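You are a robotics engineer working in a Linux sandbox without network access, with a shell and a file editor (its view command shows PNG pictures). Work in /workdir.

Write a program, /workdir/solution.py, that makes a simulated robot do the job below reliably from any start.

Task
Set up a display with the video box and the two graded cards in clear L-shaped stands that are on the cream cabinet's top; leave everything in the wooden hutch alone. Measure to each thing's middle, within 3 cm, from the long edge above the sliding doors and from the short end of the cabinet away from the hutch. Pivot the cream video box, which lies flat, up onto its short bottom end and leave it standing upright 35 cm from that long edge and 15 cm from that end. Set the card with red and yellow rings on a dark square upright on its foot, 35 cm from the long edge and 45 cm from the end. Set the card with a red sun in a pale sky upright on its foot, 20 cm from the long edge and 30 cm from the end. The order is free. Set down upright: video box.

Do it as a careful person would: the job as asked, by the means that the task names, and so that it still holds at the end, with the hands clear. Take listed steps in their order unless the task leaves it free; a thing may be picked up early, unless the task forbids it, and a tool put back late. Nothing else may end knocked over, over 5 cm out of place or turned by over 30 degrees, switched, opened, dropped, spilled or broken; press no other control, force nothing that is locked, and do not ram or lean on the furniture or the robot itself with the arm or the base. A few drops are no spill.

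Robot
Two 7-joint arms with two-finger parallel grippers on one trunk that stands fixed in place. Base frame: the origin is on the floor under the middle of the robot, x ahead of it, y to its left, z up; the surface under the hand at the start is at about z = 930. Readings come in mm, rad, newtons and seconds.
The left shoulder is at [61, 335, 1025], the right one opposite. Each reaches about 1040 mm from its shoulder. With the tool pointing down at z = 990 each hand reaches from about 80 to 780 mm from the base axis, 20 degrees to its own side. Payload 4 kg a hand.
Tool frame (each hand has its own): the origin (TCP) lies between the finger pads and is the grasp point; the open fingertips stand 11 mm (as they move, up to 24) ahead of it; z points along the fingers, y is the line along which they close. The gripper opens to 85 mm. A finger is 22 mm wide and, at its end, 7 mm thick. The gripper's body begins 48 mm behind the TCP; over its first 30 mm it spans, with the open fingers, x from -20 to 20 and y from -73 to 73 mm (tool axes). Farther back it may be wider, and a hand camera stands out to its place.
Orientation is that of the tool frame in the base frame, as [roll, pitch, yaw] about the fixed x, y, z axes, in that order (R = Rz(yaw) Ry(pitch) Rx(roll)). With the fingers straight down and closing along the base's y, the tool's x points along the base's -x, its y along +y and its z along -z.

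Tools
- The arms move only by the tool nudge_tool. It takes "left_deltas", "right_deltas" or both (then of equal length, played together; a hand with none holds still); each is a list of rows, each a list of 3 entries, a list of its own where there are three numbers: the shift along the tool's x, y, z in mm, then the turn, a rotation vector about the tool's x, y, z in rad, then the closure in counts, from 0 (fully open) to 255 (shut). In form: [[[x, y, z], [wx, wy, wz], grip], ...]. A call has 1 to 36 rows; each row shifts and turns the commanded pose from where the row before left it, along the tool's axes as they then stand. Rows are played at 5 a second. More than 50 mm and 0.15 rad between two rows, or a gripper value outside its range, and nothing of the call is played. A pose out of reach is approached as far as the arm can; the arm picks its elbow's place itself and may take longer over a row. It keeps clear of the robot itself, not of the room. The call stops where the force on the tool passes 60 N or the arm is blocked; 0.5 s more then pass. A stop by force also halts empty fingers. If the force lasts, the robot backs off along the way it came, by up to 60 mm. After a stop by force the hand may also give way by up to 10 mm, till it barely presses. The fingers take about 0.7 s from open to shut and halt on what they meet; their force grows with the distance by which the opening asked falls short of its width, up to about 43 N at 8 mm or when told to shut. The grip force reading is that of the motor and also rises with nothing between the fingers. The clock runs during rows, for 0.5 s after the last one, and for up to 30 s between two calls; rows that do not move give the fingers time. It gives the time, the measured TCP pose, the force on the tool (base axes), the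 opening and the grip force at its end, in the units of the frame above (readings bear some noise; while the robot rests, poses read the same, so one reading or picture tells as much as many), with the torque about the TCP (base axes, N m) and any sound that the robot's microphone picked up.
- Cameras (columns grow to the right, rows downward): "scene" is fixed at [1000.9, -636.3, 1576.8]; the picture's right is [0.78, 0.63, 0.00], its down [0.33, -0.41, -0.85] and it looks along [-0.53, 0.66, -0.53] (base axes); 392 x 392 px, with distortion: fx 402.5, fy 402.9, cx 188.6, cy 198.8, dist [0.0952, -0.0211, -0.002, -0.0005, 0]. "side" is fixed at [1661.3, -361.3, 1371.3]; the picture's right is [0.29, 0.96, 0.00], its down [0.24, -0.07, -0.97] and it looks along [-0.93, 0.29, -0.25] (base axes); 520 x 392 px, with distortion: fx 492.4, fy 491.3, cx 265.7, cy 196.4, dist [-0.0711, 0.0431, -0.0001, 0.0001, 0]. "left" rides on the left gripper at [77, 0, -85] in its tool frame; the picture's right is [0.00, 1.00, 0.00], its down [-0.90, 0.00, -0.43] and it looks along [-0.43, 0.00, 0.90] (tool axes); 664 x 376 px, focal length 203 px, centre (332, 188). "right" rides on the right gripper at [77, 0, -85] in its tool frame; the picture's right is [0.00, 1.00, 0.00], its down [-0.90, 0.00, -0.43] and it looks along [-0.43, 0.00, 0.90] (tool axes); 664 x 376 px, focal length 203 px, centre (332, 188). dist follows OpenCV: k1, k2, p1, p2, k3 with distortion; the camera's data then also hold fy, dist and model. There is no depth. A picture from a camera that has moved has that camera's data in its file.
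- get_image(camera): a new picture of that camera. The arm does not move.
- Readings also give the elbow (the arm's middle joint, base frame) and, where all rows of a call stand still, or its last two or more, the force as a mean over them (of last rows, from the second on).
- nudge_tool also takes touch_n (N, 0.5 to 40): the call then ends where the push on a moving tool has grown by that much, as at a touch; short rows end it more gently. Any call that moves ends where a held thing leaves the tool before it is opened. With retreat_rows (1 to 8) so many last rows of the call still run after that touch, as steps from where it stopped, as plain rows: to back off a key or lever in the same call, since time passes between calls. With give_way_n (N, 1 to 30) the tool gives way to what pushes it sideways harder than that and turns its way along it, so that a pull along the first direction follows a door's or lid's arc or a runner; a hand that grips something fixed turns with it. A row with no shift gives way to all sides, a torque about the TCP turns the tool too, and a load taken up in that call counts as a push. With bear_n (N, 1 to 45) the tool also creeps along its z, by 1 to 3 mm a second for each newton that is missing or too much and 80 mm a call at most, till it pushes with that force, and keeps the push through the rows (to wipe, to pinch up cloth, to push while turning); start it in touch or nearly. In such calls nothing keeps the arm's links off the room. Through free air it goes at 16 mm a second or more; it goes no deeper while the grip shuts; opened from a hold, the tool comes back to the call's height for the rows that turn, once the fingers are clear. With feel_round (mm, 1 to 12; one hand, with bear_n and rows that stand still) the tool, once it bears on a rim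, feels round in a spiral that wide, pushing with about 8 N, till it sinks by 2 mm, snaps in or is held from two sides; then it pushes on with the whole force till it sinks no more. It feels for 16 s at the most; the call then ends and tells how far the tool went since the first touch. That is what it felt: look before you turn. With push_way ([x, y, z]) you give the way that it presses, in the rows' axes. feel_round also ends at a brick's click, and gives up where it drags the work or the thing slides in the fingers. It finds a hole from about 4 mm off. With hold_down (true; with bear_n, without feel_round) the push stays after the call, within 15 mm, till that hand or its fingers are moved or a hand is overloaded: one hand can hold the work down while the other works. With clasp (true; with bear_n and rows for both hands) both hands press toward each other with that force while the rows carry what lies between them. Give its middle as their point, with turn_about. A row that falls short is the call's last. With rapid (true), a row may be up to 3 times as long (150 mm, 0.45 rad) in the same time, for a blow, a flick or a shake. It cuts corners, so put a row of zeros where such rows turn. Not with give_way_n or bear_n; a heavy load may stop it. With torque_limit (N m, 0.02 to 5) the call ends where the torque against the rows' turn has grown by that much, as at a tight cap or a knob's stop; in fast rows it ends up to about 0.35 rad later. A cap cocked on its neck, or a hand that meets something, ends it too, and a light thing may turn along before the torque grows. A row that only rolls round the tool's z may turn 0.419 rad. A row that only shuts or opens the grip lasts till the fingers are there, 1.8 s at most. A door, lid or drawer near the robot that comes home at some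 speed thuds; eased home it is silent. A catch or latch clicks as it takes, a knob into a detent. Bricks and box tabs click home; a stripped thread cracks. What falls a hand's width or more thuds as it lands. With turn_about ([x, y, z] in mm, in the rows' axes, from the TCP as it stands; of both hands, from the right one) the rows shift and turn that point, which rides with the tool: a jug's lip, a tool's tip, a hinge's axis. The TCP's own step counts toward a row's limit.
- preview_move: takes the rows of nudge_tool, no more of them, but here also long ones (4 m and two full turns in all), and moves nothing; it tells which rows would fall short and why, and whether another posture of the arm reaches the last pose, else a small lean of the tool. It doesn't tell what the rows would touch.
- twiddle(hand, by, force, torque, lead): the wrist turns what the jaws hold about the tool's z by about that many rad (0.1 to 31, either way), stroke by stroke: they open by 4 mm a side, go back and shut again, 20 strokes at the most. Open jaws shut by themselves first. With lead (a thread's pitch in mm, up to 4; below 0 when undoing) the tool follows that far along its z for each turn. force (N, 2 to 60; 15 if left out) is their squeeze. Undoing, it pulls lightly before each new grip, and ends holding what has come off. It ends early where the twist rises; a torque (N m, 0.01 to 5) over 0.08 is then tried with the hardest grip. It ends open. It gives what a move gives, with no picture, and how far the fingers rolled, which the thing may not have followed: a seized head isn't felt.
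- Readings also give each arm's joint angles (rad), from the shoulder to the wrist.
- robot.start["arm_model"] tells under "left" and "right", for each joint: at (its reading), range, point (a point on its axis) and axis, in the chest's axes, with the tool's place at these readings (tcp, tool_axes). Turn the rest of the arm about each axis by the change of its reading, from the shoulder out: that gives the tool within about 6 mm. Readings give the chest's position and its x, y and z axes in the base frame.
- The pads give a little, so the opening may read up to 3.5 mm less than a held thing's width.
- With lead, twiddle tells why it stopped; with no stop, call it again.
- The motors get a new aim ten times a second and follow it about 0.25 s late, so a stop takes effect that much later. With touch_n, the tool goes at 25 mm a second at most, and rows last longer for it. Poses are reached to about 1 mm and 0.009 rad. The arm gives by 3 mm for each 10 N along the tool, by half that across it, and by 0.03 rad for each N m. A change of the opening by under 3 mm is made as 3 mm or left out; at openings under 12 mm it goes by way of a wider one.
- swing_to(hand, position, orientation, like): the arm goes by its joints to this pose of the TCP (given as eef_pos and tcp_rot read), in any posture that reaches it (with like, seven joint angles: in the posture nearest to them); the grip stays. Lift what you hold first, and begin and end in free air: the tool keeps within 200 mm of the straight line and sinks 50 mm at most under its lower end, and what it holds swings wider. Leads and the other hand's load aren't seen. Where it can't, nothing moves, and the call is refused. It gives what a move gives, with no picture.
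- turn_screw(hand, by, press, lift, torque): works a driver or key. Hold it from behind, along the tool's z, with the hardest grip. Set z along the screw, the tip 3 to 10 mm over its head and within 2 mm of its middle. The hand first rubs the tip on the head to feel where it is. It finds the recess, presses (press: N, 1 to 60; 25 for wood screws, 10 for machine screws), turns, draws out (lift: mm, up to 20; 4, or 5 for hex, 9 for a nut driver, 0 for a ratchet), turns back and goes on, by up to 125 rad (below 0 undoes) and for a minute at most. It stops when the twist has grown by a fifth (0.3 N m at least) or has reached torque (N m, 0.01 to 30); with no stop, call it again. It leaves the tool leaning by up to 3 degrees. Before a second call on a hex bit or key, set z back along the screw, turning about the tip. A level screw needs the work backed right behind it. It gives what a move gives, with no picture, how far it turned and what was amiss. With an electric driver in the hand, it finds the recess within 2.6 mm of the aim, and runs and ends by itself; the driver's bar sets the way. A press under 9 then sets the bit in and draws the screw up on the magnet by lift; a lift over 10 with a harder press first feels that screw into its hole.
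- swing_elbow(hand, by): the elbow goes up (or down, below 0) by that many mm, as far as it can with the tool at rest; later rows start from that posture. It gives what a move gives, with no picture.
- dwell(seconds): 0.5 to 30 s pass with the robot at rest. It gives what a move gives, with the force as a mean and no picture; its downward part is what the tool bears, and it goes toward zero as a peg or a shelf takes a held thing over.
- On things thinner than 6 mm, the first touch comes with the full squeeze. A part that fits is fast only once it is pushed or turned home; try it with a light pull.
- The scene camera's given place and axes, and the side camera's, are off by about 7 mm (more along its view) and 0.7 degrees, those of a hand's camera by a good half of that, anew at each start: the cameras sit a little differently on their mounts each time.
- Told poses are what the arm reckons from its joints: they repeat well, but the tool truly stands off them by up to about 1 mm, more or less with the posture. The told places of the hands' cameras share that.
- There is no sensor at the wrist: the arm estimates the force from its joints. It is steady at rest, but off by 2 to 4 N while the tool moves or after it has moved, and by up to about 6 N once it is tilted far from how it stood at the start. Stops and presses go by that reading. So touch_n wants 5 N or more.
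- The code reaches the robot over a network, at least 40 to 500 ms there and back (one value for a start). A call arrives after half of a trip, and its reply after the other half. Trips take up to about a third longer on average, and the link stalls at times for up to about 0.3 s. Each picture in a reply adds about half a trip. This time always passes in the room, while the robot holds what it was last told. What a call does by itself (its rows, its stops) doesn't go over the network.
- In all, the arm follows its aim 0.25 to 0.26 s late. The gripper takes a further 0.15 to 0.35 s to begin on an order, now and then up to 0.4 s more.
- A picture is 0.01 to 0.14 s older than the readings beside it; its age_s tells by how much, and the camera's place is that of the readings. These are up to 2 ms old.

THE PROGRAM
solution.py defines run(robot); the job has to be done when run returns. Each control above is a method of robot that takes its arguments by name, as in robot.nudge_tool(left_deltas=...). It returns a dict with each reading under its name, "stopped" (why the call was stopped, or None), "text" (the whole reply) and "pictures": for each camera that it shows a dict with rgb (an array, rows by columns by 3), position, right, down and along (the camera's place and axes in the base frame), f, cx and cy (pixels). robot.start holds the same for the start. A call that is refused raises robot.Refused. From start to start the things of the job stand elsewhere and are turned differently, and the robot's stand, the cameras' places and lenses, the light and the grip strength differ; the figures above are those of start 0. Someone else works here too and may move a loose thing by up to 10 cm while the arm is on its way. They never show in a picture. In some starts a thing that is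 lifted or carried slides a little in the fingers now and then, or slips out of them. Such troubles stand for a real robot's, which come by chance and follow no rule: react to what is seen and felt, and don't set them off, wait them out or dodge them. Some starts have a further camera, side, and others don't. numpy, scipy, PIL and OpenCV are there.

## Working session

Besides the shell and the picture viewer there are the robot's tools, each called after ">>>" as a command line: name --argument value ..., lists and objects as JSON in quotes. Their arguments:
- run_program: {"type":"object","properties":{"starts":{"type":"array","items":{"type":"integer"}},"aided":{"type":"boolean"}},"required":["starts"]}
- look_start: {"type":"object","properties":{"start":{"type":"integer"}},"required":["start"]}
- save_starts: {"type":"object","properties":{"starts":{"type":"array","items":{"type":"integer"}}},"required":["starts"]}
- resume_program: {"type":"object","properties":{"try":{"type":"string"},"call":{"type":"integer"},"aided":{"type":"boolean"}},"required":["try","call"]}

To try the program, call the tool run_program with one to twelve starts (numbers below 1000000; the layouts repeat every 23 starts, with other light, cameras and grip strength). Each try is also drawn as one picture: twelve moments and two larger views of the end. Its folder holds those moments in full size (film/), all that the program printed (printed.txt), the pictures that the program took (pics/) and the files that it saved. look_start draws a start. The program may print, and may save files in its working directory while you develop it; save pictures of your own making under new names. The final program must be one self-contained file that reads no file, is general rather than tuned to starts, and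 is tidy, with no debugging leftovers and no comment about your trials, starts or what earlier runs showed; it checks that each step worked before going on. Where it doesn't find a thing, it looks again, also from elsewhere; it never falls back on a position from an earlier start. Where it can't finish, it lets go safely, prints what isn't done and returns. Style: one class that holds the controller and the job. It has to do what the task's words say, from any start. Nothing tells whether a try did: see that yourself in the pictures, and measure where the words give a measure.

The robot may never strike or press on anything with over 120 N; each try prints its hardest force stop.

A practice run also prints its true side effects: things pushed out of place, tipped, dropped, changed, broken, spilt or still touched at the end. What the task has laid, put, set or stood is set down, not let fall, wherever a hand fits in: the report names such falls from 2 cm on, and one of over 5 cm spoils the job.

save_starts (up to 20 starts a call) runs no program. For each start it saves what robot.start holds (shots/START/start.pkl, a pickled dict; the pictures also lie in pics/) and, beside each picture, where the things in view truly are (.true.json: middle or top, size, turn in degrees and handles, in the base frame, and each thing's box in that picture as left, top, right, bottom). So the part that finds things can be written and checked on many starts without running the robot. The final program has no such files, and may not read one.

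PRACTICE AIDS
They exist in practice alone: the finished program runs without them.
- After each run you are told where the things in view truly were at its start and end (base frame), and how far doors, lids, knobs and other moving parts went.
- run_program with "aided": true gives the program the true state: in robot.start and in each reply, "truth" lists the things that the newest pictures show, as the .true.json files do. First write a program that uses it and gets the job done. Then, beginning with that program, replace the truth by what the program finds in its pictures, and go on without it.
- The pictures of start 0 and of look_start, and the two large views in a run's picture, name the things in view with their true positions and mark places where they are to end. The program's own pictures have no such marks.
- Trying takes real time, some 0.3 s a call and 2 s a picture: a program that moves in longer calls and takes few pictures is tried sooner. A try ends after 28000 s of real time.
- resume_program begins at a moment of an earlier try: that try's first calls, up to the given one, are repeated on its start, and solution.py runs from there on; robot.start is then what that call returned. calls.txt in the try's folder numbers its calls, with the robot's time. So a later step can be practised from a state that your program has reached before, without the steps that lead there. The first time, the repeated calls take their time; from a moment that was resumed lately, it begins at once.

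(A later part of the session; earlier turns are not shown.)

```bash
cd /workdir && cat src/d_plan.py; ls runs/016 runs/016/* | head -60; cat piv.py
```

```text
    # ---------------------------------------------------------------- planning

    @staticmethod
    def lies_flat(pose):
        return pose[2, 2] < 0.7

    @staticmethod
    def middle(name, pose):
        return apply(pose, [[0, 0, BOX_SIZE[2] / 2 if name == BOX else 0]])[0]

    @staticmethod
    def cheapest(costs, count):
        """Indices of the lowest finite costs."""
        return np.argsort(costs)[:min(count, np.isfinite(costs).sum())]

    @staticmethod
    def easiest(plans):
        return min(filter(None, plans), key=lambda plan: plan["cost"], default=None)

    def on_top(self, points):
        """Base-frame points as distances from the long edge and from the end."""
        return apply(np.linalg.inv(self.corner), points)[..., :2]

    def footroom(self, name, spots):
        """Room round a standing thing at spots (..., 2), however it is turned."""
        heights = np.array([5.0, 70.0, 130.0]) + TOP
        points = np.stack(np.broadcast_arrays(spots[..., :1], spots[..., 1:], heights), -1)
        return self.distance(points, self.loose_blocks(name)).min(-1) - (55 if name == BOX else 47)

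    def lanes(self, name, start, end):
        """Ways (k, 2) across the top that keep a carried thing off the others, best first."""
        across, along = combos(np.arange(40, DEPTH - 30, 30), np.arange(40, FREE_LENGTH - 80, 30))
        vias = np.r_[[(start + end) / 2], apply(self.corner, np.c_[across, along, 0 * along])[:, :2]]
        share = np.linspace(0, 1, 9)[1:, None]
        ways = np.concatenate([start + share * (vias[:, None] - start),
                               vias[:, None] + share * (end - vias[:, None])], 1)
        room = self.footroom(name, ways)
        length = np.linalg.norm(vias - start, axis=1) + np.linalg.norm(vias - end, axis=1)
        cost = length + 0.2 * (np.clip(40 - room, 0, None) ** 2).sum(1)
        cost[room.min(1) < min(10, self.footroom(name, start) - 1)] = np.inf
        chosen = []
        for index in np.argsort(cost):
            if np.isfinite(cost[index]) and all(np.linalg.norm(vias[index] - vias[k]) > 120 for k in chosen):
                chosen.append(index)
        return ways[chosen[:3]]

    @staticmethod
    def upper_grasps(name, tilt, roll):
        """Tool poses in a standing thing's frame that pinch its faces, tilted in their plane."""
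        frame, (width, _, height) = UPRIGHT if name == BOX else SLAB, SIZES[name]
        aside = (width / 2 - 22) * np.clip(tilt / 0.9, -1, 1)
        return frame @ shift(aside, 0, height - 28) @ turn(Y, np.pi + tilt) @ turn(Z, roll)

    def plan_lane(self, hand, name, lane, skews):
        """The easiest grasp with which a hand takes a standing thing along a lane, or None."""
        pose, blocks = self.things[name], self.obstacles(hand, without=name)
        skew, tilt, roll = combos(skews, np.radians(np.arange(-75, 76, 15)), [0, np.pi])
        holds = self.upper_grasps(name, tilt, roll)
        pinch = apply(pose, holds[:, :3, 3]).T
        turned = shift(*pinch) @ turn(Z, skew) @ shift(*-pinch) @ pose
        grasps = turned @ holds
        q, k = self.postures(hand, grasps, 24 // len(skews))
        hover, cost = self.rehearse(hand, q, grasps[k, None] @ BACKING, blocks)
        liking = self.effort(hand, hover) + 3 * np.abs(skew[k]) + 0.8 * tilt[k] ** 2
        n, swivel = combos(self.cheapest(cost + liking, 70), np.radians(np.arange(-120, 121, 20)))
        yaws = heading(turned[k[n]])[:, None] + swivel[:, None] * np.linspace(0, 1, len(lane) + 1)[1:]
        path = shift(*lane.T, TOP) @ turn(Z, yaws) @ holds[k[n], None]
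        path = shift(z=LIFT) @ np.concatenate([grasps[k[n], None], path], 1)
        last, carrying = self.rehearse(hand, q[n], path, blocks, SIZES[name][1])
        leaving = self.rehearse(hand, last, shift(z=-LIFT) @ path[:, -1:] @ BACKING, blocks)[1]
        total = np.max([cost[n], carrying, leaving], 0) + liking[n] + 0.4 * np.abs(swivel)
        drift = 20 * skew ** 2 * np.minimum(np.abs(tilt) / 0.9, 1)   # how far a card slides off as it turns
        for m in self.cheapest(total, 1):
            return {"do": self.carry, "name": name, "cost": total[m], "hand": hand, "hover": hover[n[m]],
                    "approach": grasps[k[n[m]]] @ BACKING[::-1], "path": path[m], "hold": holds[k[n[m]]],
                    "drift": drift[k[n[m]]]}
        return None

    def plan_carry(self, name, spot):
        """The easiest grasp and way that take a standing thing to a spot, or None.

        A card too far off to be met squarely is taken with the fingers askew: it turns on
        its foot as they shut.
        """
        if self.footroom(name, spot) < 12:
            return None
        lanes, best = self.lanes(name, self.things[name][:2, 3], spot), None
        for skews in SKEWS[:1] if name == BOX else SKEWS:
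            for lane in lanes:
                best = self.easiest([best] + [self.plan_lane(hand, name, lane, skews) for hand in HANDS])
                if best and best["cost"] < 2.5 + 3 * max(skews):
                    return best
        return best

    def sweeps_clear(self, boxes):
        """Which ways (..., k, 4, 4) of the box keep it off the other things."""
        rim = apply(boxes, np.c_[tuple(combos([-52, 0, 52], [-13, 13], [0, 60, 120, 190]))])
        return self.distance(rim, self.loose_blocks(BOX)).min((-2, -1)) > 8

    def plan_pivot(self):
        """A grasp on the flat box's overhanging end and a way to tip it up on its far edge.

        Where the arm cannot follow otherwise, that edge also slides along the top.
        """
        flip = UPRIGHT if self.things[BOX][2, 1] > 0 else BACK
        pose, (_, thickness, length) = self.things[BOX] @ flip, BOX_SIZE
        tilt, aside, roll = combos(np.radians(np.arange(-60, 61, 10)), [-30.0, 0.0, 30.0], [0, np.pi])
        grasps = shift(aside, 0, length) @ turn(Y, np.pi + tilt) @ turn(Z, roll)
        corners = self.on_top(apply(pose @ grasps, [[-11, 0, 23], [11, 0, 23]]))[..., 0].max(1)
        inward = self.corner[:3, 0] @ -pose[:3, 2]
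        depth = np.minimum((-5 - corners) / max(inward, 0.1), 14)
        usable = (depth > -1) & (inward > 0.6) & (np.abs(aside) + 23 * np.abs(np.sin(tilt)) < 48)
        grasps, tilt, aside = (shift(z=-depth) @ grasps)[usable], tilt[usable], aside[usable]
        share = np.linspace(0, 1, 16)
        tipped = shift(y=-thickness / 2) @ turn(X, -np.pi / 2 * share) @ shift(y=thickness / 2)
        sunk = shift(z=-3 * np.sin(np.pi / 2 * share))   # keeps the edge bearing on the top
        clear = shift(z=depth[usable] + 24) @ grasps
        away = np.concatenate([pose @ grasps[:, None], pose @ tipped[:8] @ clear[:, None]], 1)
        plans = []
        for hand in HANDS:
            blocks = self.obstacles(hand, without=BOX)
            q, k = self.postures(hand, away[:, 0], 16)
            hover, cost = self.rehearse(hand, q, away[k], blocks)
            liking = self.effort(hand, hover) + 0.01 * np.abs(aside[k]) + 0.1 * (14 - depth[usable][k])
            n, slide, swivel = combos(self.cheapest(cost + liking, 150), [0.0, 60.0],
                                      np.radians([-60, -30, 0, 20, 40, 60, 80]))
            boxes = sunk @ pose @ shift(z=slide[:, None] * share ** 2) @ turn(Y, swivel[:, None] * share ** 2) @ tipped
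            path = boxes @ grasps[k[n], None]
            last, tipping = self.rehearse(hand, q[n], path, blocks, thickness)
            leaving = self.rehearse(hand, last, path[:, -1:] @ BACKING, blocks)[1]
            total = np.max([cost[n], tipping, leaving], 0) + liking[n] + slide / 50 + 0.5 * np.abs(swivel)
            total[~self.sweeps_clear(boxes)] = np.inf
            for m in self.cheapest(total, 1):
                plans.append({"do": self.pivot, "name": BOX, "cost": total[m], "hand": hand,
                              "hover": hover[n[m]], "approach": away[k[n[m]], ::-1],
                              "path": path[m], "hold": flip @ grasps[k[n[m]]]})
        return self.easiest(plans)

    def plan_push(self, overhang):
        """A way for two fingertips to push the flat box lengthwise till its top end overhangs so far."""
        pose, length = self.things[BOX], BOX_SIZE[2]
        inward = self.corner[:3, 0] @ -pose[:3, 2]
        travel = (overhang + self.on_top(apply(pose, [[0, 0, length]]))[0, 0]) / max(inward, 0.1)
        end, onward = (0, 1) if travel > 0 else (length, -1)
        moves = shift(*np.outer(pose[:3, 2], np.linspace(-20 * onward, travel, 8)))
        if inward < 0.6 or abs(travel) < 6 or not self.sweeps_clear(moves[2:] @ pose):
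            return None
        lean, roll = combos([-0.3, 0.0, 0.3], [0, np.pi])
        contact = posed(np.r_[apply(pose, [[0, 0, end - 12 * onward]])[0, :2], heading(pose)])
        tools = contact @ shift(z=9) @ turn(X, lean) @ turn(Z, roll + np.pi / 2) @ turn(Y, np.pi) @ shift(z=-20)
        raised = shift(z=np.linspace(HOVER, 0, 4))
        ways = np.concatenate([raised @ moves[0] @ tools[:, None], moves[1:] @ tools[:, None],
                               raised[::-1] @ shift(*-12 * onward * pose[:3, 2]) @ moves[-1] @ tools[:, None]], 1)
        plans = []
        for hand in HANDS:
            q, k = self.postures(hand, ways[:, 0], 24)
            cost = self.rehearse(hand, q, ways[k], self.obstacles(hand, without=BOX), 50)[1]
            cost += self.effort(hand, q) + np.abs(lean[k])
            for m in self.cheapest(cost, 1):
                plans.append({"do": self.push, "name": BOX, "cost": cost[m], "hand": hand, "hover": q[m],
                              "approach": ways[k[m], :4], "path": ways[k[m], 4:-4], "leave": ways[k[m], -4:],
                              "result": moves[-1] @ pose})
        return self.easiest(plans)
import pickle,sys,numpy as np
for run in sys.argv[1:]:
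    L=pickle.load(open(run+'/log.pkl','rb')); out=run[5:]
    for i,e in enumerate(L):
        if e['call']=='nudge_tool' and e['tag'].startswith('/pivot') and ('take' in e['tag'] or ('take' in L[i-1]['tag'] or 'take' in L[i-2]['tag']) or 'set_down' in e['tag']):
            h=[k for k in e['kw'] if 'deltas' in k][0][:-7]; s=e['state']
            b=[t for t in e['truth'] if t['name']=='video box']
            if 'take' in e['tag'] and b:
                bel=e['things']['video box']; mid=bel[:3,3]+bel[:3,2]*95
                out+=f" err {(mid[:2]-b[0]['centre'][:2]).round()} cor {(e['corner'][0,3]-(b[0]['centre'][0]-60)):.0f} w{s[h+'_grip_width']}"
            out+=f" |z{s[h+'_eef_pos'][2]:.0f} F{np.round(s[h+'_contact_force']).astype(int)}"+(f" t{b[0]['tilt']}" if b else '')
    print(out)ls: cannot access 'runs/016': No such file or directory
ls: cannot access 'runs/016/*': No such file or directory
```

```bash
cd /workdir && ls runs | tail -40; ls runs/016*504*; cat runs/016*504*/calls.txt | head -120 | cut -c1-200
```

```text
012_start3
012_start6
013_start118
013_start121
013_start134
013_start135
013_start136
013_start137
014_start230
014_start231
014_start232
014_start234
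014_start235
014_start237
014_start238
014_start239
014_start240
014_start241
014_start242
014_start243
015_start232
015_start235
015_start244
015_start245
015_start246
015_start247
015_start248
015_start259
016_start500
016_start501
016_start502
016_start503
016_start504
016_start505
016_start506
016_start507
016_start508
016_start509
016_start510
016_start511
calls.txt
film
film.png
pics
printed.txt
solution.py
1 5.6 s swing_to
2 7.8 s swing_to
3 9.9 s swing_to
4 10.0 s get_image
5 15.4 s swing_to
6 17.4 s swing_to
7 17.6 s get_image
8 21.9 s get_image
9 22.1 s get_image
10 24.9 s swing_to
11 25.1 s get_image
12 27.7 s swing_to
13 29.7 s swing_to
14 32.5 s swing_to
15 32.6 s get_image
16 35.3 s swing_to
17 37.9 s swing_to
18 40.3 s swing_to
19 40.5 s get_image
20 43.7 s swing_to
21 46.7 s swing_to
22 49.1 s swing_to
23 49.2 s get_image
24 52.5 s swing_to
25 55.6 s swing_to
26 58.7 s swing_to
27 58.8 s get_image
28 62.1 s swing_to
29 65.0 s swing_to
30 65.1 s get_image
31 97.8 s swing_to
32 100.5 s swing_to
33 103.1 s swing_to
34 105.7 s swing_to
35 108.5 s swing_to
36 111.0 s swing_to
37 114.0 s swing_to
38 114.1 s get_image
39 114.3 s get_image
40 118.2 s nudge_tool
41 121.8 s nudge_tool
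42 121.9 s get_image
43 122.1 s get_image
44 126.5 s nudge_tool
45 126.6 s get_image
46 126.8 s get_image
47 131.4 s nudge_tool
48 138.9 s nudge_tool
49 141.9 s nudge_tool
50 143.3 s nudge_tool
51 144.8 s nudge_tool
52 147.8 s nudge_tool
53 149.9 s nudge_tool
54 150.0 s get_image
55 150.2 s get_image
56 156.4 s swing_to
57 158.5 s swing_to
58 158.6 s get_image
59 158.9 s get_image
60 162.3 s nudge_tool
61 163.9 s nudge_tool
62 164.0 s get_image
63 164.3 s get_image
64 169.3 s nudge_tool
65 169.4 s get_image
66 169.7 s get_image
67 173.4 s nudge_tool
68 176.0 s nudge_tool
69 178.6 s swing_to
70 181.1 s swing_to
71 181.2 s get_image
72 181.5 s get_image
73 184.2 s swing_to
74 184.3 s get_image
75 187.2 s swing_to
76 189.7 s swing_to
77 191.8 s swing_to
78 194.7 s swing_to
79 194.8 s get_image
80 197.0 s swing_to
81 199.0 s swing_to
82 201.2 s swing_to
83 201.3 s get_image
84 204.1 s swing_to
85 206.6 s swing_to
86 209.2 s swing_to
87 211.5 s swing_to
88 211.6 s get_image
89 214.5 s swing_to
90 217.2 s swing_to
91 219.8 s swing_to
92 222.4 s swing_to
93 225.1 s swing_to
94 225.2 s get_image
95 228.1 s swing_to
96 230.8 s swing_to
97 233.6 s swing_to
98 236.3 s swing_to
99 239.0 s swing_to
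100 239.1 s get_image
101 271.8 s swing_to
102 274.4 s swing_to
103 277.0 s swing_to
104 277.1 s get_image
105 277.4 s get_image
106 280.1 s nudge_tool
107 281.8 s nudge_tool
108 281.9 s get_image
109 282.1 s get_image
110 286.8 s nudge_tool
111 286.9 s get_image
112 287.2 s get_image
113 291.8 s nudge_tool
114 299.3 s nudge_tool
115 301.4 s nudge_tool
116 304.0 s nudge_tool
117 306.0 s nudge_tool
118 306.1 s get_image
119 306.3 s get_image
120 312.4 s swing_to
```

```bash
cd /workdir && cat src/c_see.py; cat build.sh
```

```text
    # ---------------------------------------------------------------- seeing

    @staticmethod
    def prepare(camera, picture):
        """A picture as a view: its projection, and maps of its edges at three blurs.

        Each map holds the edges' direction (as a doubled angle, less that of their
        surroundings), the brightness in blue, and where the picture shows the room.
        """
        rgb = picture["rgb"]
        lens = np.array([[picture["f"], 0, picture["cx"] - 0.5],
                         [0, picture.get("fy", picture["f"]), picture["cy"] - 0.5], [0, 0, 1]])
        free = np.ones(rgb.shape[:2], np.float32)
        if "dist" in picture:
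            rgb, free = (cv2.undistort(image, lens, np.array(picture["dist"])) for image in (rgb, free))
        if camera in HANDS:   # the hand's own fingers
            rows, columns = np.indices(free.shape)
            aside = np.abs(columns - picture["cx"])
            free *= (rows < 214) | ((aside < 58) & (rows < 318)) | ((aside > 150) & (rows < 272))
        free = cv2.erode(np.floor(free), np.ones((5, 5)), borderValue=0)

        def blur(image, sigma):
            return cv2.GaussianBlur(image, (0, 0), sigma)

        logs = np.log(blur(np.float32(rgb), 0.8) + 20)
        opposed = logs @ np.float32([[1 / 3, 1, 2], [1 / 3, 1, -2], [1 / 3, -2, 0]])
        gx, gy = (cv2.Sobel(opposed, -1, k, 1 - k) / 8 for k in (1, 0))
        power = (gx * gx + gy * gy).sum(2)
        weight = free / (power + 9 * np.percentile(power, 15) + 3.6e-5)
        edges = np.dstack([(gy * gy - gx * gx).sum(2), -2 * (gx * gy).sum(2)]) * weight[..., None]
        maps = [np.float32(np.dstack([blur(edges, fine) - blur(edges, wide), blur(logs[..., 2], 1.2), free]))
                for fine, wide in ((4, 12), (2, 6), (0.8, 6))]
        return {"place": np.array(picture["position"]), "maps": maps,
                "matrix": lens @ np.array([picture["right"], picture["down"], picture["along"]])}

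    def look(self, camera):
        return self.prepare(camera, self.robot.get_image(camera=camera)["pictures"][camera])

    @staticmethod
    def project(view, poses, points, normals):
        """Columns and rows (poses, points) of a thing's points, and how squarely each is seen."""
        offset = poses[:, :3, 3] - view["place"]
        spin = np.float32(view["matrix"] @ poses[:, :3, :3]).transpose(1, 0, 2)
        x, y, z = spin @ points.T + np.float32(view["matrix"] @ offset.T)[..., None]
        eye = np.float32(-np.einsum("ni,nij->nj", offset, poses[:, :3, :3]))
        facing = (eye @ normals.T - (normals * points).sum(1)) / np.linalg.norm(eye, axis=1, keepdims=True)
        facing += 1 - np.linalg.norm(normals, axis=1)
        z = np.maximum(z, 30)
        return x / z, y / z, np.clip(facing, 0, 1) * (z > 30)

    def edge_fit(self, edges, poses, views, level):
        """How well the pictures' edges run along a thing's edges at each pose."""
        total, weight = 0, 200
        for view in views:
            (u0, v0, facing), (u1, v1, _) = (self.project(view, poses, edges[:, k], edges[:, 2]) for k in (0, 1))
            found = cv2.remap(view["maps"][level], (u0 + u1) / 2, (v0 + v1) / 2, cv2.INTER_LINEAR)
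            cosine, sine, _, free = cv2.split(found)
            du, dv = u1 - u0, v1 - v0
            length, seen = np.hypot(du, dv) + 1e-3, free * np.minimum(4 * facing, 1)
            total += (seen * (cosine * (du * du - dv * dv) + sine * 2 * du * dv) / length).sum(1)
            weight += (seen * length).sum(1)
        return total / weight

    def tone_fit(self, marks, poses, views):
        """How well the pictures' pale and dark agree with a thing's marks at each pose."""
        total, weight = 0, 0.1
        for view in views:
            u, v, facing = self.project(view, poses, marks[:, :3], marks[:, 3:6])
            _, _, blue, free = cv2.split(cv2.remap(view["maps"][0], u, v, cv2.INTER_LINEAR))
            seen = np.floor(free + 0.01) * np.clip(facing - 0.12, 0, 0.5) * 4 / len(marks)
            amount = seen.sum(1) + 1e-6
            tone, blue = (a - ((a * seen).sum(1) / amount)[:, None] for a in (marks[:, 6], blue))
            tones, both, blues = ((seen * a).sum(1) / amount for a in (tone * tone, tone * blue, blue * blue))
            total += amount * both / np.sqrt(blues + 0.06 ** 2)
            weight += amount * np.sqrt(tones)
        return total / weight

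    def match(self, name, poses, views, level=2):
        """Scores of the poses: about 0 on bare ground and 0.4 where the thing is."""
        edges, marks = LOOKS[name]
        edges = edges[::2] if level == 0 else edges
        return np.concatenate([self.edge_fit(edges, some, views, level) + self.tone_fit(marks, some, views) / 4
                               for some in np.array_split(poses, len(poses) // 1500 + 1)])

    @staticmethod
    def peaks(spots, scores, count):
        """Indices of the best spots that differ from each other."""
        chosen, left = [], np.argsort(-scores)[:4000]
        while len(left) and len(chosen) < count:
            chosen.append(left[0])
            gap = spots[left] - spots[left[0]]
            left = left[(np.hypot(gap[:, 0], gap[:, 1]) > 15) | (np.abs(wrap(gap[:, 2])) > 0.3)]
        return chosen

    def search(self, name, views, spots, pitch, stance=UPRIGHT):
        """From a grid of spots, coarse to fine, the poses that match best and their scores."""
        scores = self.match(name, posed(spots) @ stance, views, 0)
        around = np.stack(combos([-1, 0, 1], [-1, 0, 1], [-1, 0, 1]), 1) * pitch
        for level, count, size in ((1, 40, 0.5), (2, 20, 0.25), (2, 20, 0.15), (2, 20, 0.08)):
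            spots = spots[self.peaks(spots, scores, count)]
            for _ in range(2):
                near = spots[:, None] + around * size
                scores = self.match(name, posed(near.reshape(-1, 3)) @ stance, views, level).reshape(len(spots), -1)
                spots, scores = near[np.arange(len(spots)), scores.argmax(1)], scores.max(1)
        best = self.peaks(spots, scores, 20)
        return posed(spots[best]) @ stance, scores[best]

    def find_cabinet(self, views):
        """Fit the cabinet anywhere in front of the robot."""
        middles = np.stack(combos(np.arange(380, 980, 14), np.arange(-380, 420, 14), np.arange(-6, 7) * 0.05), 1)
        self.corner = self.search(CABINET, views, middles, (14, 14, 0.05), shift(-DEPTH / 2, -FREE_LENGTH / 2))[0][0]

    def candidates(self, name, views):
        """Scores and poses at which the thing may be on the top; no score rests on one view alone."""
        across, along, yaw = combos(np.arange(0, DEPTH, 12), np.arange(10, FREE_LENGTH - 20, 12),
                                    np.radians(np.arange(0, 360, 15)))
        spots = np.c_[apply(self.corner, np.c_[across, along, 0 * along])[:, :2], yaw]
        found = []
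        for stance in STANCES[name]:
            poses = self.search(name, views, spots, (12, 12, 0.25), stance)[0]
            scores = np.min([self.match(name, poses, views[:k] + views[k + 1:]) for k in range(len(views))], 0)
            sure = (scores > SURE) & (self.tone_fit(LOOKS[name][1], poses, views) > 0.25)
            found += zip(scores[sure], poses[sure])
        return found

    def overlap(self, name, pose, other, other_pose):
        """Whether two things would stand in each other at these poses."""
        if other == BOX:
            return self.overlap(other, other_pose, name, pose)
        return self.distance(apply(other_pose, [[0, 0, 5]]), self.shape(name, pose))[0] < 25

    def find_things(self, views):
        """The poses that together explain the views best; no two things share a place."""
        teams = [(0.0, {})]
        for name in GOALS:
            options = self.candidates(name, views)
            teams += [(total + score, {**team, name: pose}) for total, team in teams for score, pose in options
                      if not any(self.overlap(name, pose, *member) for member in team.items())]
        return max(teams, key=lambda team: team[0])[1]

    def find_clutter(self, views):
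        """Blocks round other things: places on the top that look dark from wherever they are seen."""
        pitch, rim = 5, 14
        across, along = np.arange(rim, DEPTH - rim, pitch), np.arange(rim, FREE_LENGTH + 160, pitch)
        lines, points = self.corner @ shift(x=across), np.float32(np.outer(along, [0, 1, 0]))
        known = self.hutch() + [block for name, pose in self.things.items() for block in self.shape(name, pose)]
        dark, count = np.zeros((2, len(across), len(along)))
        for view in views:
            u, v, facing = self.project(view, lines, points, 0 * points)
            _, _, blue, free = cv2.split(cv2.remap(view["maps"][0], u, v, cv2.INTER_LINEAR))
            seen = (free * facing > 0.99) & ~self.hidden(apply(lines, points), view["place"], known, 12)
            if seen.any():
                dark += seen & (blue < np.median(blue[seen]) - 0.3)
                count += seen
        taken = (count >= np.where(along < FREE_LENGTH, 2, 1)) & (dark > 0.7 * count)
        taken = cv2.morphologyEx(np.uint8(taken), cv2.MORPH_OPEN, np.ones((4, 4)))
        blocks = []
        for outline in cv2.findContours(taken, cv2.RETR_EXTERNAL, cv2.CHAIN_APPROX_SIMPLE)[0]:
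            (column, row), (length, width), angle = cv2.minAreaRect(outline * pitch)
            frame = self.corner @ shift(rim + row, rim + column) @ turn(Z, -np.radians(angle))
            blocks.append(self.solid(frame, (width + pitch, length + pitch, 85)))
        return blocks

    def cover(self, height):
        """A block over the whole top that stands for things whose places are not known."""
        return self.block(self.corner, (0, 0, 0), (DEPTH, FREE_LENGTH + 160, height))

    def get_bearings(self):
        """Find the cabinet in the first pictures and from the drawn-back hands, if need be from higher up."""
        views = [self.prepare(camera, picture) for camera, picture in self.robot.start["pictures"].items()]
        self.find_cabinet(views)
        for higher in (0, 80, 160):
            for hand in HANDS[::-1]:
                self.clutter = [self.cover(SLAB_SIZE[2] + 5)]
                self.travel(hand, self.rest_posture(hand, higher))
                views.append(self.look(hand))
                self.find_cabinet(views)
            if self.match(CABINET, self.corner[None], views)[0] > SURE:
                return True
        return False

    def survey(self):
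        """Look over the top from several places, and from more if need be, and find all that is on it."""
        views = []
        for hand in HANDS[::-1]:
            self.travel(hand, self.rest[hand])
            views.append(self.look(hand))
        self.clutter = [self.cover(BOX_SIZE[2] + 5)]
        for tour in (VIEWS, MORE_VIEWS):
            for hand, place, target in tour:
                if self.aim(hand, *apply(self.corner, [place, target])):
                    views.append(self.look(hand))
            self.find_cabinet(views)
            self.things = self.find_things(views)
            if len(self.things) == len(GOALS):
                break
        self.clutter = self.find_clutter(views)

    def unobstructed(self, hand, view, name):
        """A hand's view without the parts in which the other arm or another thing is in front of this thing."""
        other = HANDS[1 - HANDS.index(hand)]
        centres, radii, _ = self.balls(other, self.joints(other)[None])
        blocks = [(shift(*centre), np.zeros(3), 0.8 * radius - 6) for centre, radius in zip(centres[0], radii)]
        blocks += [self.shape(thing, pose)[0] for thing, pose in self.things.items() if thing != name]
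        height, width = view["maps"][0].shape[:2]
        rows, columns = np.mgrid[2:height:4, 2:width:4]
        rays = unit(np.dstack([columns, rows, np.ones(rows.shape)]) @ np.linalg.inv(view["matrix"]).T)
        reach = np.linalg.norm(self.middle(name, self.things[name]) - view["place"])
        clear = ~self.hidden(view["place"] + reach * rays, view["place"], blocks, 6)
        clear = cv2.resize(np.float32(clear), (width, height), interpolation=cv2.INTER_NEAREST)
        return {**view, "maps": [np.dstack([layers[..., :3], layers[..., 3] * clear]) for layers in view["maps"]]}

    def whereabouts(self, name, views):
        """The thing's best score where it is believed to be, and its best score and pose farther off."""
        believed = self.things[name]
        spot = np.r_[self.middle(name, believed)[:2], heading(believed)]
        stance, reach = np.linalg.inv(posed(spot)) @ believed, np.arange(-112, 113, 8)
        close = spot + np.stack(combos(*[np.arange(-10, 11, 2.5)] * 2, np.arange(-2, 3) * 0.05), 1)
        here = self.match(name, posed(close) @ stance, views).max()
        spots = spot + np.stack(combos(reach, reach, np.arange(-3, 4) * 0.2), 1)
        for pose, score in zip(*self.search(name, views, spots, (8, 8, 0.2), stance)):
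            if (np.linalg.norm(self.middle(name, pose)[:2] - spot[:2]) > 20
                    and not any(self.overlap(name, pose, *other) for other in self.things.items() if other[0] != name)):
                return here, score, pose
        return here, 0.0, believed

    def confirm(self, target):
        """Look from both hands: is the target where it is believed to be, and has nothing gone elsewhere?

        A doubt leads to a new survey. Each further doubt about the same thing needs clearer signs,
        so that a mere likeness in the pictures cannot hold up the job.
        """
        views, unchanged = {hand: self.look(hand) for hand in HANDS}, True
        for name in self.things:
            here, elsewhere, pose = self.whereabouts(name, [self.unobstructed(*view, name) for view in views.items()])
            allowance = 0.04 * self.doubts[name]
            moved = elsewhere > max(here + 0.12, 0.23) + allowance
            if moved:
                self.clutter = self.clutter + self.shape(name, pose)   # kept off until the next survey
            if moved or (name == target and here < 0.12 - allowance):
                self.doubts[name] += 1
                unchanged = False
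        return unchanged

#!/bin/bash
cd /workdir
cat src/a_head.py src/b_motion.py src/c_see.py src/d_plan.py src/e_job.py > final.py
if [ "$1" = final ]; then cp final.py solution.py; else cat final.py src/z_dev.py > solution.py; fi
[ "$1" = extra ] && sed -i 's/^EXTRA = False/EXTRA = True/' solution.py
python -m py_compile solution.py && wc -l solution.py
```

```bash
cd /workdir && ./build.sh
```

```text
1186 solution.py
```

>>> run_program --starts '[504,505,507,503]'

```text
start 504: the program ran to its end; ended at 1401 s after 554 calls; force stops 0; side effects: vhs case broken; picture: runs/017_start504/film.png
truly, at the start (base frame, mm): video box middle [360.0, -120.0, 943.0], turned -90.0 degrees; cream cabinet top top [575.0, -20.0, 930.0], turned -90.0 degrees; graded trading card middle [521.0, 91.0, 999.0], turned 33.0 degrees; graded trading card middle [721.0, 9.0, 999.0], turned -63.0 degrees; paperback book middle [438.0, 473.0, 1064.0], turned 0.0 degrees; paperback book middle [443.0, 496.0, 1064.0], turned 0.0 degrees; paperback book middle [442.0, 519.0, 1064.0], turned 0.0 degrees; paperback book middle [436.0, 543.0, 1064.0], turned 0.0 degrees; compact disc case middle [460.0, 550.0, 1280.0], turned -91.0 degrees; compact disc case middle [460.0, 550.0, 1291.0], turned -87.0 degrees; compact disc case middle [460.0, 550.0, 1301.0], turned -92.0 degrees
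truly, at the end (base frame, mm): video box middle [503.0, -90.0, 1025.0], turned -59.0 degrees; cream cabinet top top [575.0, -20.0, 930.0], turned -90.0 degrees; graded trading card middle [521.0, 91.0, 999.0], turned 33.0 degrees; graded trading card middle [721.0, 9.0, 999.0], turned -63.0 degrees; compact disc case middle [460.0, 550.0, 1301.0], turned -92.0 degrees; compact disc case middle [460.0, 550.0, 1291.0], turned -87.0 degrees; compact disc case middle [460.0, 550.0, 1311.0], turned -93.0 degrees; compact disc case middle [460.0, 550.0, 1280.0], turned -91.0 degrees; paperback book middle [438.0, 473.0, 1064.0], turned 0.0 degrees; paperback book middle [443.0, 496.0, 1064.0], turned 0.0 degrees; paperback book middle [442.0, 519.0, 1064.0], turned 0.0 degrees; paperback book middle [436.0, 543.0, 1064.0], turned 0.0 degrees; paperback book middle [439.0, 568.0, 1064.0], turned 0.0 degrees; paperback book middle [437.0, 591.0, 1064.0], turned 0.0 degrees
Not done: the video box does not stand in its place.
Not done: the rings card does not stand in its place.
Not done: the sun card does not stand in its place.

start 505: the program ran to its end; ended at 576 s after 197 calls; force stops 0; side effects: none; picture: runs/017_start505/film.png
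truly, at the start (base frame, mm): video box middle [360.0, -170.0, 943.0], turned -90.0 degrees; cream cabinet top top [575.0, -70.0, 930.0], turned -90.0 degrees; graded trading card middle [415.0, 75.0, 999.0], turned -44.0 degrees; graded trading card middle [621.0, -39.0, 999.0], turned 49.0 degrees; paperback book middle [438.0, 423.0, 1064.0], turned 0.0 degrees; paperback book middle [443.0, 446.0, 1064.0], turned 0.0 degrees; paperback book middle [442.0, 469.0, 1064.0], turned 0.0 degrees; compact disc case middle [460.0, 500.0, 1280.0], turned -91.0 degrees; compact disc case middle [460.0, 500.0, 1291.0], turned -87.0 degrees; paperback book middle [436.0, 493.0, 1064.0], turned 0.0 degrees; compact disc case middle [460.0, 500.0, 1301.0], turned -92.0 degrees; compact disc case middle [460.0, 500.0, 1311.0], turned -93.0 degrees; paperback book middle [439.0, 518.0, 1064.0], turned 0.0 degrees; paperback book middle [437.0, 541.0, 1064.0], turned 0.0 degrees; paperback book middle [440.0, 566.0, 1064.0], turned 0.0 degrees
truly, at the end (base frame, mm): video box middle [648.0, -196.0, 1025.0], turned -50.0 degrees; cream cabinet top top [575.0, -70.0, 930.0], turned -90.0 degrees; graded trading card middle [647.0, 94.0, 999.0], turned -25.0 degrees; graded trading card middle [503.0, -59.0, 999.0], turned 50.0 degrees; compact disc case middle [460.0, 500.0, 1301.0], turned -92.0 degrees; compact disc case middle [460.0, 500.0, 1291.0], turned -87.0 degrees; compact disc case middle [460.0, 500.0, 1311.0], turned -93.0 degrees; compact disc case middle [460.0, 500.0, 1280.0], turned -91.0 degrees; paperback book middle [442.0, 469.0, 1064.0], turned 0.0 degrees; paperback book middle [436.0, 493.0, 1064.0], turned 0.0 degrees; paperback book middle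 [439.0, 518.0, 1064.0], turned 0.0 degrees; paperback book middle [437.0, 541.0, 1064.0], turned 0.0 degrees; paperback book middle [440.0, 566.0, 1064.0], turned 0.0 degrees; paperback book middle [442.0, 589.0, 1064.0], turned 0.0 degrees

start 507: the program ran to its end; ended at 482 s after 197 calls; force stops 0; side effects: vhs case broken; picture: runs/017_start507/film.png
truly, at the start (base frame, mm): video box middle [410.0, -120.0, 943.0], turned -90.0 degrees; cream cabinet top top [625.0, -20.0, 930.0], turned -90.0 degrees; graded trading card middle [405.0, 167.0, 999.0], turned 5.0 degrees; graded trading card middle [712.0, 26.0, 999.0], turned -124.0 degrees; paperback book middle [488.0, 473.0, 1064.0], turned 0.0 degrees; paperback book middle [493.0, 496.0, 1064.0], turned 0.0 degrees; paperback book middle [492.0, 519.0, 1064.0], turned 0.0 degrees; paperback book middle [486.0, 543.0, 1064.0], turned 0.0 degrees; paperback book middle [489.0, 568.0, 1064.0], turned 0.0 degrees; compact disc case middle [510.0, 550.0, 1280.0], turned -91.0 degrees; compact disc case middle [510.0, 550.0, 1291.0], turned -87.0 degrees; compact disc case middle [510.0, 550.0, 1301.0], turned -92.0 degrees; compact disc case middle [510.0, 550.0, 1311.0], turned -93.0 degrees; paperback book middle [487.0, 591.0, 1064.0], turned 0.0 degrees; paperback book middle [490.0, 616.0, 1064.0], turned 0.0 degrees; paperback book middle [492.0, 639.0, 1064.0], turned 0.0 degrees
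truly, at the end (base frame, mm): video box middle [688.0, -153.0, 1025.0], turned -30.0 degrees; cream cabinet top top [625.0, -20.0, 930.0], turned -90.0 degrees; graded trading card middle [700.0, 157.0, 999.0], turned 19.0 degrees; graded trading card middle [546.0, 7.0, 999.0], turned -124.0 degrees; compact disc case middle [510.0, 550.0, 1301.0], turned -92.0 degrees; compact disc case middle [510.0, 550.0, 1291.0], turned -87.0 degrees; compact disc case middle [510.0, 550.0, 1311.0], turned -93.0 degrees; compact disc case middle [510.0, 550.0, 1280.0], turned -91.0 degrees; paperback book middle [488.0, 473.0, 1064.0], turned 0.0 degrees; paperback book middle [493.0, 496.0, 1064.0], turned 0.0 degrees; paperback book middle [492.0, 519.0, 1064.0], turned 0.0 degrees; paperback book middle [486.0, 543.0, 1064.0], turned 0.0 degrees

start 503: the program ran to its end; ended at 484 s after 187 calls; force stops 0; side effects: none; picture: runs/017_start503/film.png
truly, at the start (base frame, mm): video box middle [360.0, -120.0, 943.0], turned -90.0 degrees; cream cabinet top top [575.0, -20.0, 930.0], turned -90.0 degrees; graded trading card middle [544.0, 120.0, 999.0], turned 145.0 degrees; graded trading card middle [704.0, 11.0, 999.0], turned -159.0 degrees; paperback book middle [438.0, 473.0, 1064.0], turned 0.0 degrees; paperback book middle [443.0, 496.0, 1064.0], turned 0.0 degrees; paperback book middle [442.0, 519.0, 1064.0], turned 0.0 degrees; paperback book middle [436.0, 543.0, 1064.0], turned 0.0 degrees; paperback book middle [439.0, 568.0, 1064.0], turned 0.0 degrees; compact disc case middle [460.0, 550.0, 1280.0], turned -91.0 degrees; compact disc case middle [460.0, 550.0, 1291.0], turned -87.0 degrees; compact disc case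 middle [460.0, 550.0, 1301.0], turned -92.0 degrees; paperback book middle [437.0, 591.0, 1064.0], turned 0.0 degrees; compact disc case middle [460.0, 550.0, 1311.0], turned -93.0 degrees; trinket box middle [756.0, 280.0, 960.0], turned 0.0 degrees; paperback book middle [440.0, 616.0, 1064.0], turned 0.0 degrees
truly, at the end (base frame, mm): video box middle [642.0, -154.0, 1025.0], turned -29.0 degrees; cream cabinet top top [575.0, -20.0, 930.0], turned -90.0 degrees; graded trading card middle [646.0, 149.0, 999.0], turned 142.0 degrees; graded trading card middle [497.0, -2.0, 999.0], turned 122.0 degrees; compact disc case middle [460.0, 550.0, 1301.0], turned -92.0 degrees; compact disc case middle [460.0, 550.0, 1291.0], turned -87.0 degrees; compact disc case middle [460.0, 550.0, 1311.0], turned -93.0 degrees; compact disc case middle [460.0, 550.0, 1280.0], turned -91.0 degrees; paperback book middle [438.0, 473.0, 1064.0], turned 0.0 degrees; paperback book middle [443.0, 496.0, 1064.0], turned 0.0 degrees; paperback book middle [442.0, 519.0, 1064.0], turned 0.0 degrees; paperback book middle [436.0, 543.0, 1064.0], turned 0.0 degrees; paperback book middle [439.0, 568.0, 1064.0], turned 0.0 degrees; paperback book middle [437.0, 591.0, 1064.0], turned 0.0 degrees
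```

```bash
cd /workdir && cut -c1-260 runs/017_start504/trace.txt | head -90
```

```text
[0s #0]   find_cabinet [] -> None (2s)
[9s #4]   find_cabinet [] -> None (2s)
[15s #7]   find_cabinet [] -> None (2s)
[15s #7] get_bearings [] -> True (44s)
[61s #30]   find_cabinet [] -> None (3s)
[61s #30] survey [] -> None (147s)
        corner [ 300.  -291.5] 0.0 {'video box': ([361.0, -115.0, 943.0], -89, 'flat'), 'rings card': ([527.0, 92.0, 930.0], 32, ''), 'sun card': ([724.0, 10.0, 930.0], -64, '')} [([809.0, 378.0], [95.0, 55.0]), ([329.0, 482.0], [35.0, 115.0])]
[61s #30] plan_pivot [] -> right cost 3.91 (2s)
[110s #39]     whereabouts ['video box'] -> 0.49 / 0.29 at [ 368. -151.] (0s)
[110s #39]     whereabouts ['rings card'] -> 0.41 / 0.21 at [503.  96.] (0s)
[110s #39]     whereabouts ['sun card'] -> 0.36 / 0.27 at [744.  -7.] (0s)
[110s #39]   confirm ['video box'] -> True (4s)
[116s #43]     whereabouts ['video box'] -> 0.39 / 0.26 at [362. -75.] (0s)
[116s #43]     whereabouts ['rings card'] -> 0.40 / 0.21 at [503.  97.] (0s)
[116s #43]     whereabouts ['sun card'] -> 0.36 / 0.27 at [744.  -7.] (0s)
[116s #43]   confirm ['video box'] -> True (4s)
[120s #46]     whereabouts ['video box'] -> 0.42 / 0.32 at [ 291. -113.] (0s)
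[120s #46]     whereabouts ['rings card'] -> 0.40 / 0.22 at [503.  98.] (0s)
[120s #46]     whereabouts ['sun card'] -> 0.36 / 0.27 at [744.  -7.] (0s)
[120s #46]   confirm ['video box'] -> True (4s)
[125s #47]   take ['right', 'video box'] -> True p=[269.8, -116.7, 941.7] F=[1.0, 1.0, 3.1] w=22.1 g=34.1 (10s)
   STOP 50 nudge_tool stopped in row 6 (right hand): the force on the tool changed by as much as was a /pivot:video box/set_down:right
   STOP 51 nudge_tool stopped in row 4 (right hand): the force on the tool changed by as much as was a /pivot:video box/set_down:right
[139s #51]   set_down ['right'] -> None p=[469.4, -110.0, 1121.5] F=[-0.3, 2.1, 2.3] w=20.0 g=20.0 (9s)
[144s #53]   let_go ['right', 'video box'] -> True p=[430.3, -65.6, 1188.7] F=[0.7, 1.9, -0.1] w=84.4 g=0.1 (10s)
[144s #55]     whereabouts ['video box'] -> 0.18 / 0.23 at [ 506. -139.] (0s)
[144s #55]     whereabouts ['rings card'] -> 0.41 / 0.16 at [420. -28.] (0s)
[144s #55]     whereabouts ['sun card'] -> 0.52 / 0.14 at [843.  88.] (0s)
[144s #55]   confirm ['video box'] -> True (3s)
[144s #55] pivot ['right', 'video box'] -> True p=[430.3, -65.6, 1188.7] F=[0.7, 1.9, -0.1] w=84.4 g=0.1 (196s)
[144s #55] plan_carry ['video box'] -> right cost 0.69 (1s)
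[151s #59]     whereabouts ['video box'] -> 0.18 / 0.22 at [ 502. -140.] (0s)
[151s #59]     whereabouts ['rings card'] -> 0.42 / 0.16 at [421. -30.] (0s)
[151s #59]     whereabouts ['sun card'] -> 0.54 / 0.15 at [836. -46.] (0s)
[151s #59]   confirm ['video box'] -> True (4s)
[155s #63]     whereabouts ['video box'] -> 0.16 / 0.32 at [509. -96.] (0s)
[155s #63]     whereabouts ['rings card'] -> 0.43 / 0.18 at [544.  74.] (0s)
[155s #63]     whereabouts ['sun card'] -> 0.53 / 0.17 at [833.  85.] (0s)
[155s #63]   confirm ['video box'] -> False (3s)
        corner [ 300.  -291.5] 0.0 {'video box': ([480.0, -109.0, 1025.0], -51, ''), 'rings card': ([527.0, 92.0, 930.0], 32, ''), 'sun card': ([724.0, 10.0, 930.0], -64, '')} [([809.0, 378.0], [95.0, 55.0]), ([329.0, 482.0], [35.0, 115.0]), ([509.0, -96.0], [
[160s #65] carry ['right', 'video box'] -> False p=[440.2, -59.6, 1169.9] F=[-0.1, 1.5, -1.2] w=84.4 g=0.1 (35s)
[214s #93]   find_cabinet [] -> None (3s)
[214s #93] survey [] -> None (172s)
        corner [ 302.1 -290.4] 0.0 {'video box': ([480.0, -103.0, 1025.0], -53, ''), 'rings card': ([525.0, 93.0, 930.0], 32, ''), 'sun card': ([724.0, 9.0, 930.0], -64, '')} [([809.0, 376.0], [60.0, 80.0]), ([331.0, 481.0], [35.0, 120.0])]
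[214s #93] plan_carry ['video box'] -> left cost 0.70 (1s)
[249s #97]     whereabouts ['video box'] -> 0.44 / 0.25 at [466. -85.] (0s)
[249s #97]     whereabouts ['rings card'] -> 0.29 / 0.22 at [554. 152.] (0s)
[249s #97]     whereabouts ['sun card'] -> 0.50 / 0.17 at [840. -51.] (0s)
[249s #97]   confirm ['video box'] -> True (4s)
[254s #101]     whereabouts ['video box'] -> 0.41 / 0.27 at [ 495. -121.] (0s)
[254s #101]     whereabouts ['rings card'] -> 0.28 / 0.21 at [501.  74.] (0s)
[254s #101]     whereabouts ['sun card'] -> 0.47 / 0.17 at [833. -89.] (0s)
[254s #101]   confirm ['video box'] -> True (4s)
[258s #104]     whereabouts ['video box'] -> 0.40 / 0.30 at [465. -84.] (0s)
[258s #104]     whereabouts ['rings card'] -> 0.26 / 0.19 at [499.  72.] (0s)
[258s #104]     whereabouts ['sun card'] -> 0.49 / 0.21 at [813.  72.] (0s)
[258s #104]   confirm ['video box'] -> True (4s)
[268s #107]   take ['left', 'video box'] -> False p=[442.3, -52.8, 1168.9] F=[-0.6, -1.4, 1.0] w=85.1 g=0.1 (25s)
[268s #107] carry ['left', 'video box'] -> False p=[442.3, -52.8, 1168.9] F=[-0.6, -1.4, 1.0] w=85.1 g=0.1 (159s)
[315s #133]   find_cabinet [] -> None (3s)
[315s #133] survey [] -> None (175s)
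        corner [ 302.1 -291.5] 0.0 {'video box': ([485.0, -102.0, 1025.0], -53, ''), 'rings card': ([526.0, 94.0, 930.0], 33, ''), 'sun card': ([721.0, 9.0, 930.0], -64, '')} [([809.0, 378.0], [95.0, 60.0]), ([331.0, 470.0], [140.0, 35.0])]
[315s #133] plan_carry ['video box'] -> left cost 0.69 (1s)
[349s #137]     whereabouts ['video box'] -> 0.42 / 0.25 at [ 499. -122.] (0s)
[349s #137]     whereabouts ['rings card'] -> 0.32 / 0.20 at [556. 153.] (0s)
[349s #137]     whereabouts ['sun card'] -> 0.51 / 0.16 at [706.  36.] (0s)
[349s #137]   confirm ['video box'] -> True (4s)
[354s #141]     whereabouts ['video box'] -> 0.38 / 0.27 at [ 494. -128.] (0s)
[354s #141]     whereabouts ['rings card'] -> 0.30 / 0.22 at [501.  75.] (0s)
[354s #141]     whereabouts ['sun card'] -> 0.47 / 0.17 at [738.  23.] (0s)
[354s #141]   confirm ['video box'] -> True (4s)
[358s #144]     whereabouts ['video box'] -> 0.40 / 0.29 at [469. -81.] (0s)
[358s #144]     whereabouts ['rings card'] -> 0.27 / 0.21 at [501.  75.] (0s)
[358s #144]     whereabouts ['sun card'] -> 0.49 / 0.20 at [793.  59.] (0s)
[358s #144]   confirm ['video box'] -> True (4s)
[367s #147]   take ['left', 'video box'] -> False p=[447.4, -51.0, 1169.5] F=[-0.3, -1.3, 1.2] w=84.9 g=0.1 (26s)
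[367s #147] carry ['left', 'video box'] -> False p=[447.4, -51.0, 1169.5] F=[-0.3, -1.3, 1.2] w=84.9 g=0.1 (145s)
[434s #180]   find_cabinet [] -> None (3s)
[434s #180] survey [] -> None (202s)
        corner [ 298.5 -290.4] -0.4 {'video box': ([487.0, -99.0, 1025.0], -54, ''), 'rings card': ([525.0, 92.0, 930.0], 30, ''), 'sun card': ([724.0, 8.0, 930.0], -64, '')} [([810.0, 375.0], [95.0, 60.0]), ([333.0, 471.0], [140.0, 35.0])]
[434s #180] plan_carry ['video box'] -> right cost 0.86 (1s)
   refused swing_to it found no way there; nothing moved
[481s #190]     whereabouts ['video box'] -> 0.15 / 0.28 at [ 569. -154.] (0s)
[481s #190]     whereabouts ['rings card'] -> 0.44 / 0.15 at [429. -25.] (0s)
[481s #190]     whereabouts ['sun card'] -> 0.54 / 0.18 at [740.  23.] (0s)
[481s #190]   confirm ['video box'] -> True (4s)
[486s #194]     whereabouts ['video box'] -> 0.21 / 0.30 at [ 561. -143.] (0s)
[486s #194]     whereabouts ['rings card'] -> 0.41 / 0.14 at [425. -23.] (0s)
[486s #194]     whereabouts ['sun card'] -> 0.54 / 0.18 at [700.  15.] (0s)
[486s #194]   confirm ['video box'] -> True (3s)
```

```bash
cd /workdir && python piv.py runs/017_start50[3457]; grep -h "take \|set_down" runs/017_start50[357]/trace.txt | cut -c1-200
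```

```text
017_start503 |z942 F[ 0 -1  0] |z1107 F[1 0 2] |z1124 F[ 6  1 19] |z1125 F[1 1 2] |z1124 F[ 0  0 -1]
017_start504 |z942 F[1 1 3] |z1108 F[0 0 6] |z1124 F[ 6 -5 30] |z1122 F[-1  2  4] |z1122 F[0 2 2]
017_start505 |z942 F[-2 -1 -4] |z1098 F[-2 -1  0] |z1110 F[ 1 -1 10] |z1110 F[ 0 -1 -2] |z1110 F[-1  0 -3]
017_start507 |z942 F[-3  1  2] |z1107 F[-1  0  3] |z1122 F[ 0  1 16] |z1121 F[-1  0  1] |z1121 F[-1  0  0]
[141s #50]   take ['right', 'video box'] -> True p=[262.6, -95.1, 942.4] F=[0.4, -0.7, 0.0] w=24.3 g=32.7 (8s)
   STOP 53 nudge_tool stopped in row 4 (right hand): the force on the tool changed by as much as was a /pivot:video box/set_down:right
   STOP 54 nudge_tool stopped in row 5 (right hand): the force on the tool changed by as much as was a /pivot:video box/set_down:right
[156s #54]   set_down ['right'] -> None p=[434.7, -95.2, 1124.1] F=[0.5, -0.3, -1.2] w=23.1 g=28.9 (8s)
[182s #69]   take ['right', 'video box'] -> True p=[457.4, -101.0, 1092.0] F=[0.5, -0.4, -2.3] w=23.1 g=31.5 (9s)
[192s #71]   set_down ['right'] -> None p=[634.0, -150.2, 1092.5] F=[0.6, -0.1, 0.7] w=23.1 g=31.4 (7s)
[329s #127]   take ['left', 'sun card'] -> True p=[738.5, 9.1, 1037.9] F=[2.2, 0.2, 0.4] w=6.0 g=35.9 (13s)
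[343s #130]   set_down ['left'] -> None p=[480.3, 8.4, 1037.6] F=[3.1, -0.2, 2.5] w=6.0 g=35.3 (8s)
[375s #148]   take ['left', 'rings card'] -> True p=[536.2, 119.4, 1037.9] F=[1.5, -0.7, 0.2] w=6.0 g=35.6 (13s)
[382s #150]   set_down ['left'] -> None p=[636.2, 146.1, 1038.1] F=[2.3, 0.9, 2.2] w=6.0 g=35.3 (7s)
[290s #93]   take ['right', 'video box'] -> True p=[273.5, -144.7, 942.5] F=[-1.6, -1.1, -4.4] w=22.8 g=24.0 (16s)
   STOP 96 nudge_tool stopped in row 4 (right hand): the force on the tool changed by as much as was a /pivot:video box/set_down:right
   STOP 97 nudge_tool stopped in row 4 (right hand): the force on the tool changed by as much as was a /pivot:video box/set_down:right
[305s #97]   set_down ['right'] -> None p=[443.9, -141.9, 1110.0] F=[-0.8, -0.5, -2.7] w=22.8 g=23.7 (12s)
[336s #112]   take ['right', 'video box'] -> True p=[457.6, -151.8, 1092.6] F=[0.1, -0.4, -1.6] w=23.6 g=31.1 (14s)
[346s #114]   set_down ['right'] -> None p=[642.5, -189.7, 1092.5] F=[0.2, -1.5, 0.6] w=23.6 g=31.5 (9s)
[395s #134]   take ['left', 'sun card'] -> True p=[610.4, -33.0, 1038.1] F=[-0.4, 0.0, -0.3] w=6.0 g=41.5 (13s)
   STOP 136 nudge_tool stopped in row 5 (left hand): the force on the tool changed by as much as was as /carry:sun card/set_down:left
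   STOP 137 nudge_tool stopped in row 4 (left hand): the force on the tool changed by as much as was as /carry:sun card/set_down:left
[403s #137]   set_down ['left'] -> None p=[491.5, -54.9, 1053.0] F=[0.4, 1.3, -0.4] w=6.0 g=41.5 (14s)
[445s #156]   take ['left', 'rings card'] -> True p=[413.0, 88.6, 1038.9] F=[-0.9, 0.1, 0.5] w=6.0 g=41.2 (14s)
   STOP 158 nudge_tool stopped in row 5 (left hand): the force on the tool changed by as much as was as /carry:rings card/set_down:left
   STOP 159 nudge_tool stopped in row 5 (left hand): the force on the tool changed by as much as was as /carry:rings card/set_down:left
[456s #159]   set_down ['left'] -> None p=[648.5, 104.7, 1052.0] F=[1.9, 0.5, 0.5] w=6.0 g=41.6 (13s)
[127s #52]   take ['right', 'video box'] -> True p=[313.0, -122.8, 942.2] F=[-3.1, 1.2, 2.5] w=22.8 g=21.8 (9s)
   STOP 55 nudge_tool stopped in row 5 (right hand): the force on the tool changed by as much as was a /pivot:video box/set_down:right
   STOP 56 nudge_tool stopped in row 4 (right hand): the force on the tool changed by as much as was a /pivot:video box/set_down:right
[141s #56]   set_down ['right'] -> None p=[507.5, -107.6, 1120.9] F=[-1.3, -0.5, 0.2] w=22.0 g=19.3 (8s)
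[164s #71]   take ['right', 'video box'] -> True p=[497.4, -97.2, 1092.4] F=[-1.2, 1.1, 1.0] w=22.8 g=22.5 (9s)
[173s #73]   set_down ['right'] -> None p=[676.7, -149.0, 1092.3] F=[-0.4, 1.1, 0.9] w=22.8 g=21.9 (7s)
[322s #136]   take ['right', 'sun card'] -> True p=[710.8, 16.0, 1038.1] F=[-1.4, -0.9, 1.4] w=6.0 g=36.7 (13s)
[331s #138]   set_down ['right'] -> None p=[547.2, -5.1, 1037.8] F=[-0.3, -0.3, 4.2] w=6.0 g=36.1 (8s)
[362s #156]   take ['left', 'rings card'] -> True p=[390.1, 178.5, 1039.2] F=[2.0, -0.3, 0.7] w=6.0 g=36.3 (12s)
[372s #158]   set_down ['left'] -> None p=[684.0, 162.2, 1039.9] F=[-0.6, 0.0, 6.0] w=6.0 g=36.9 (7s)
```

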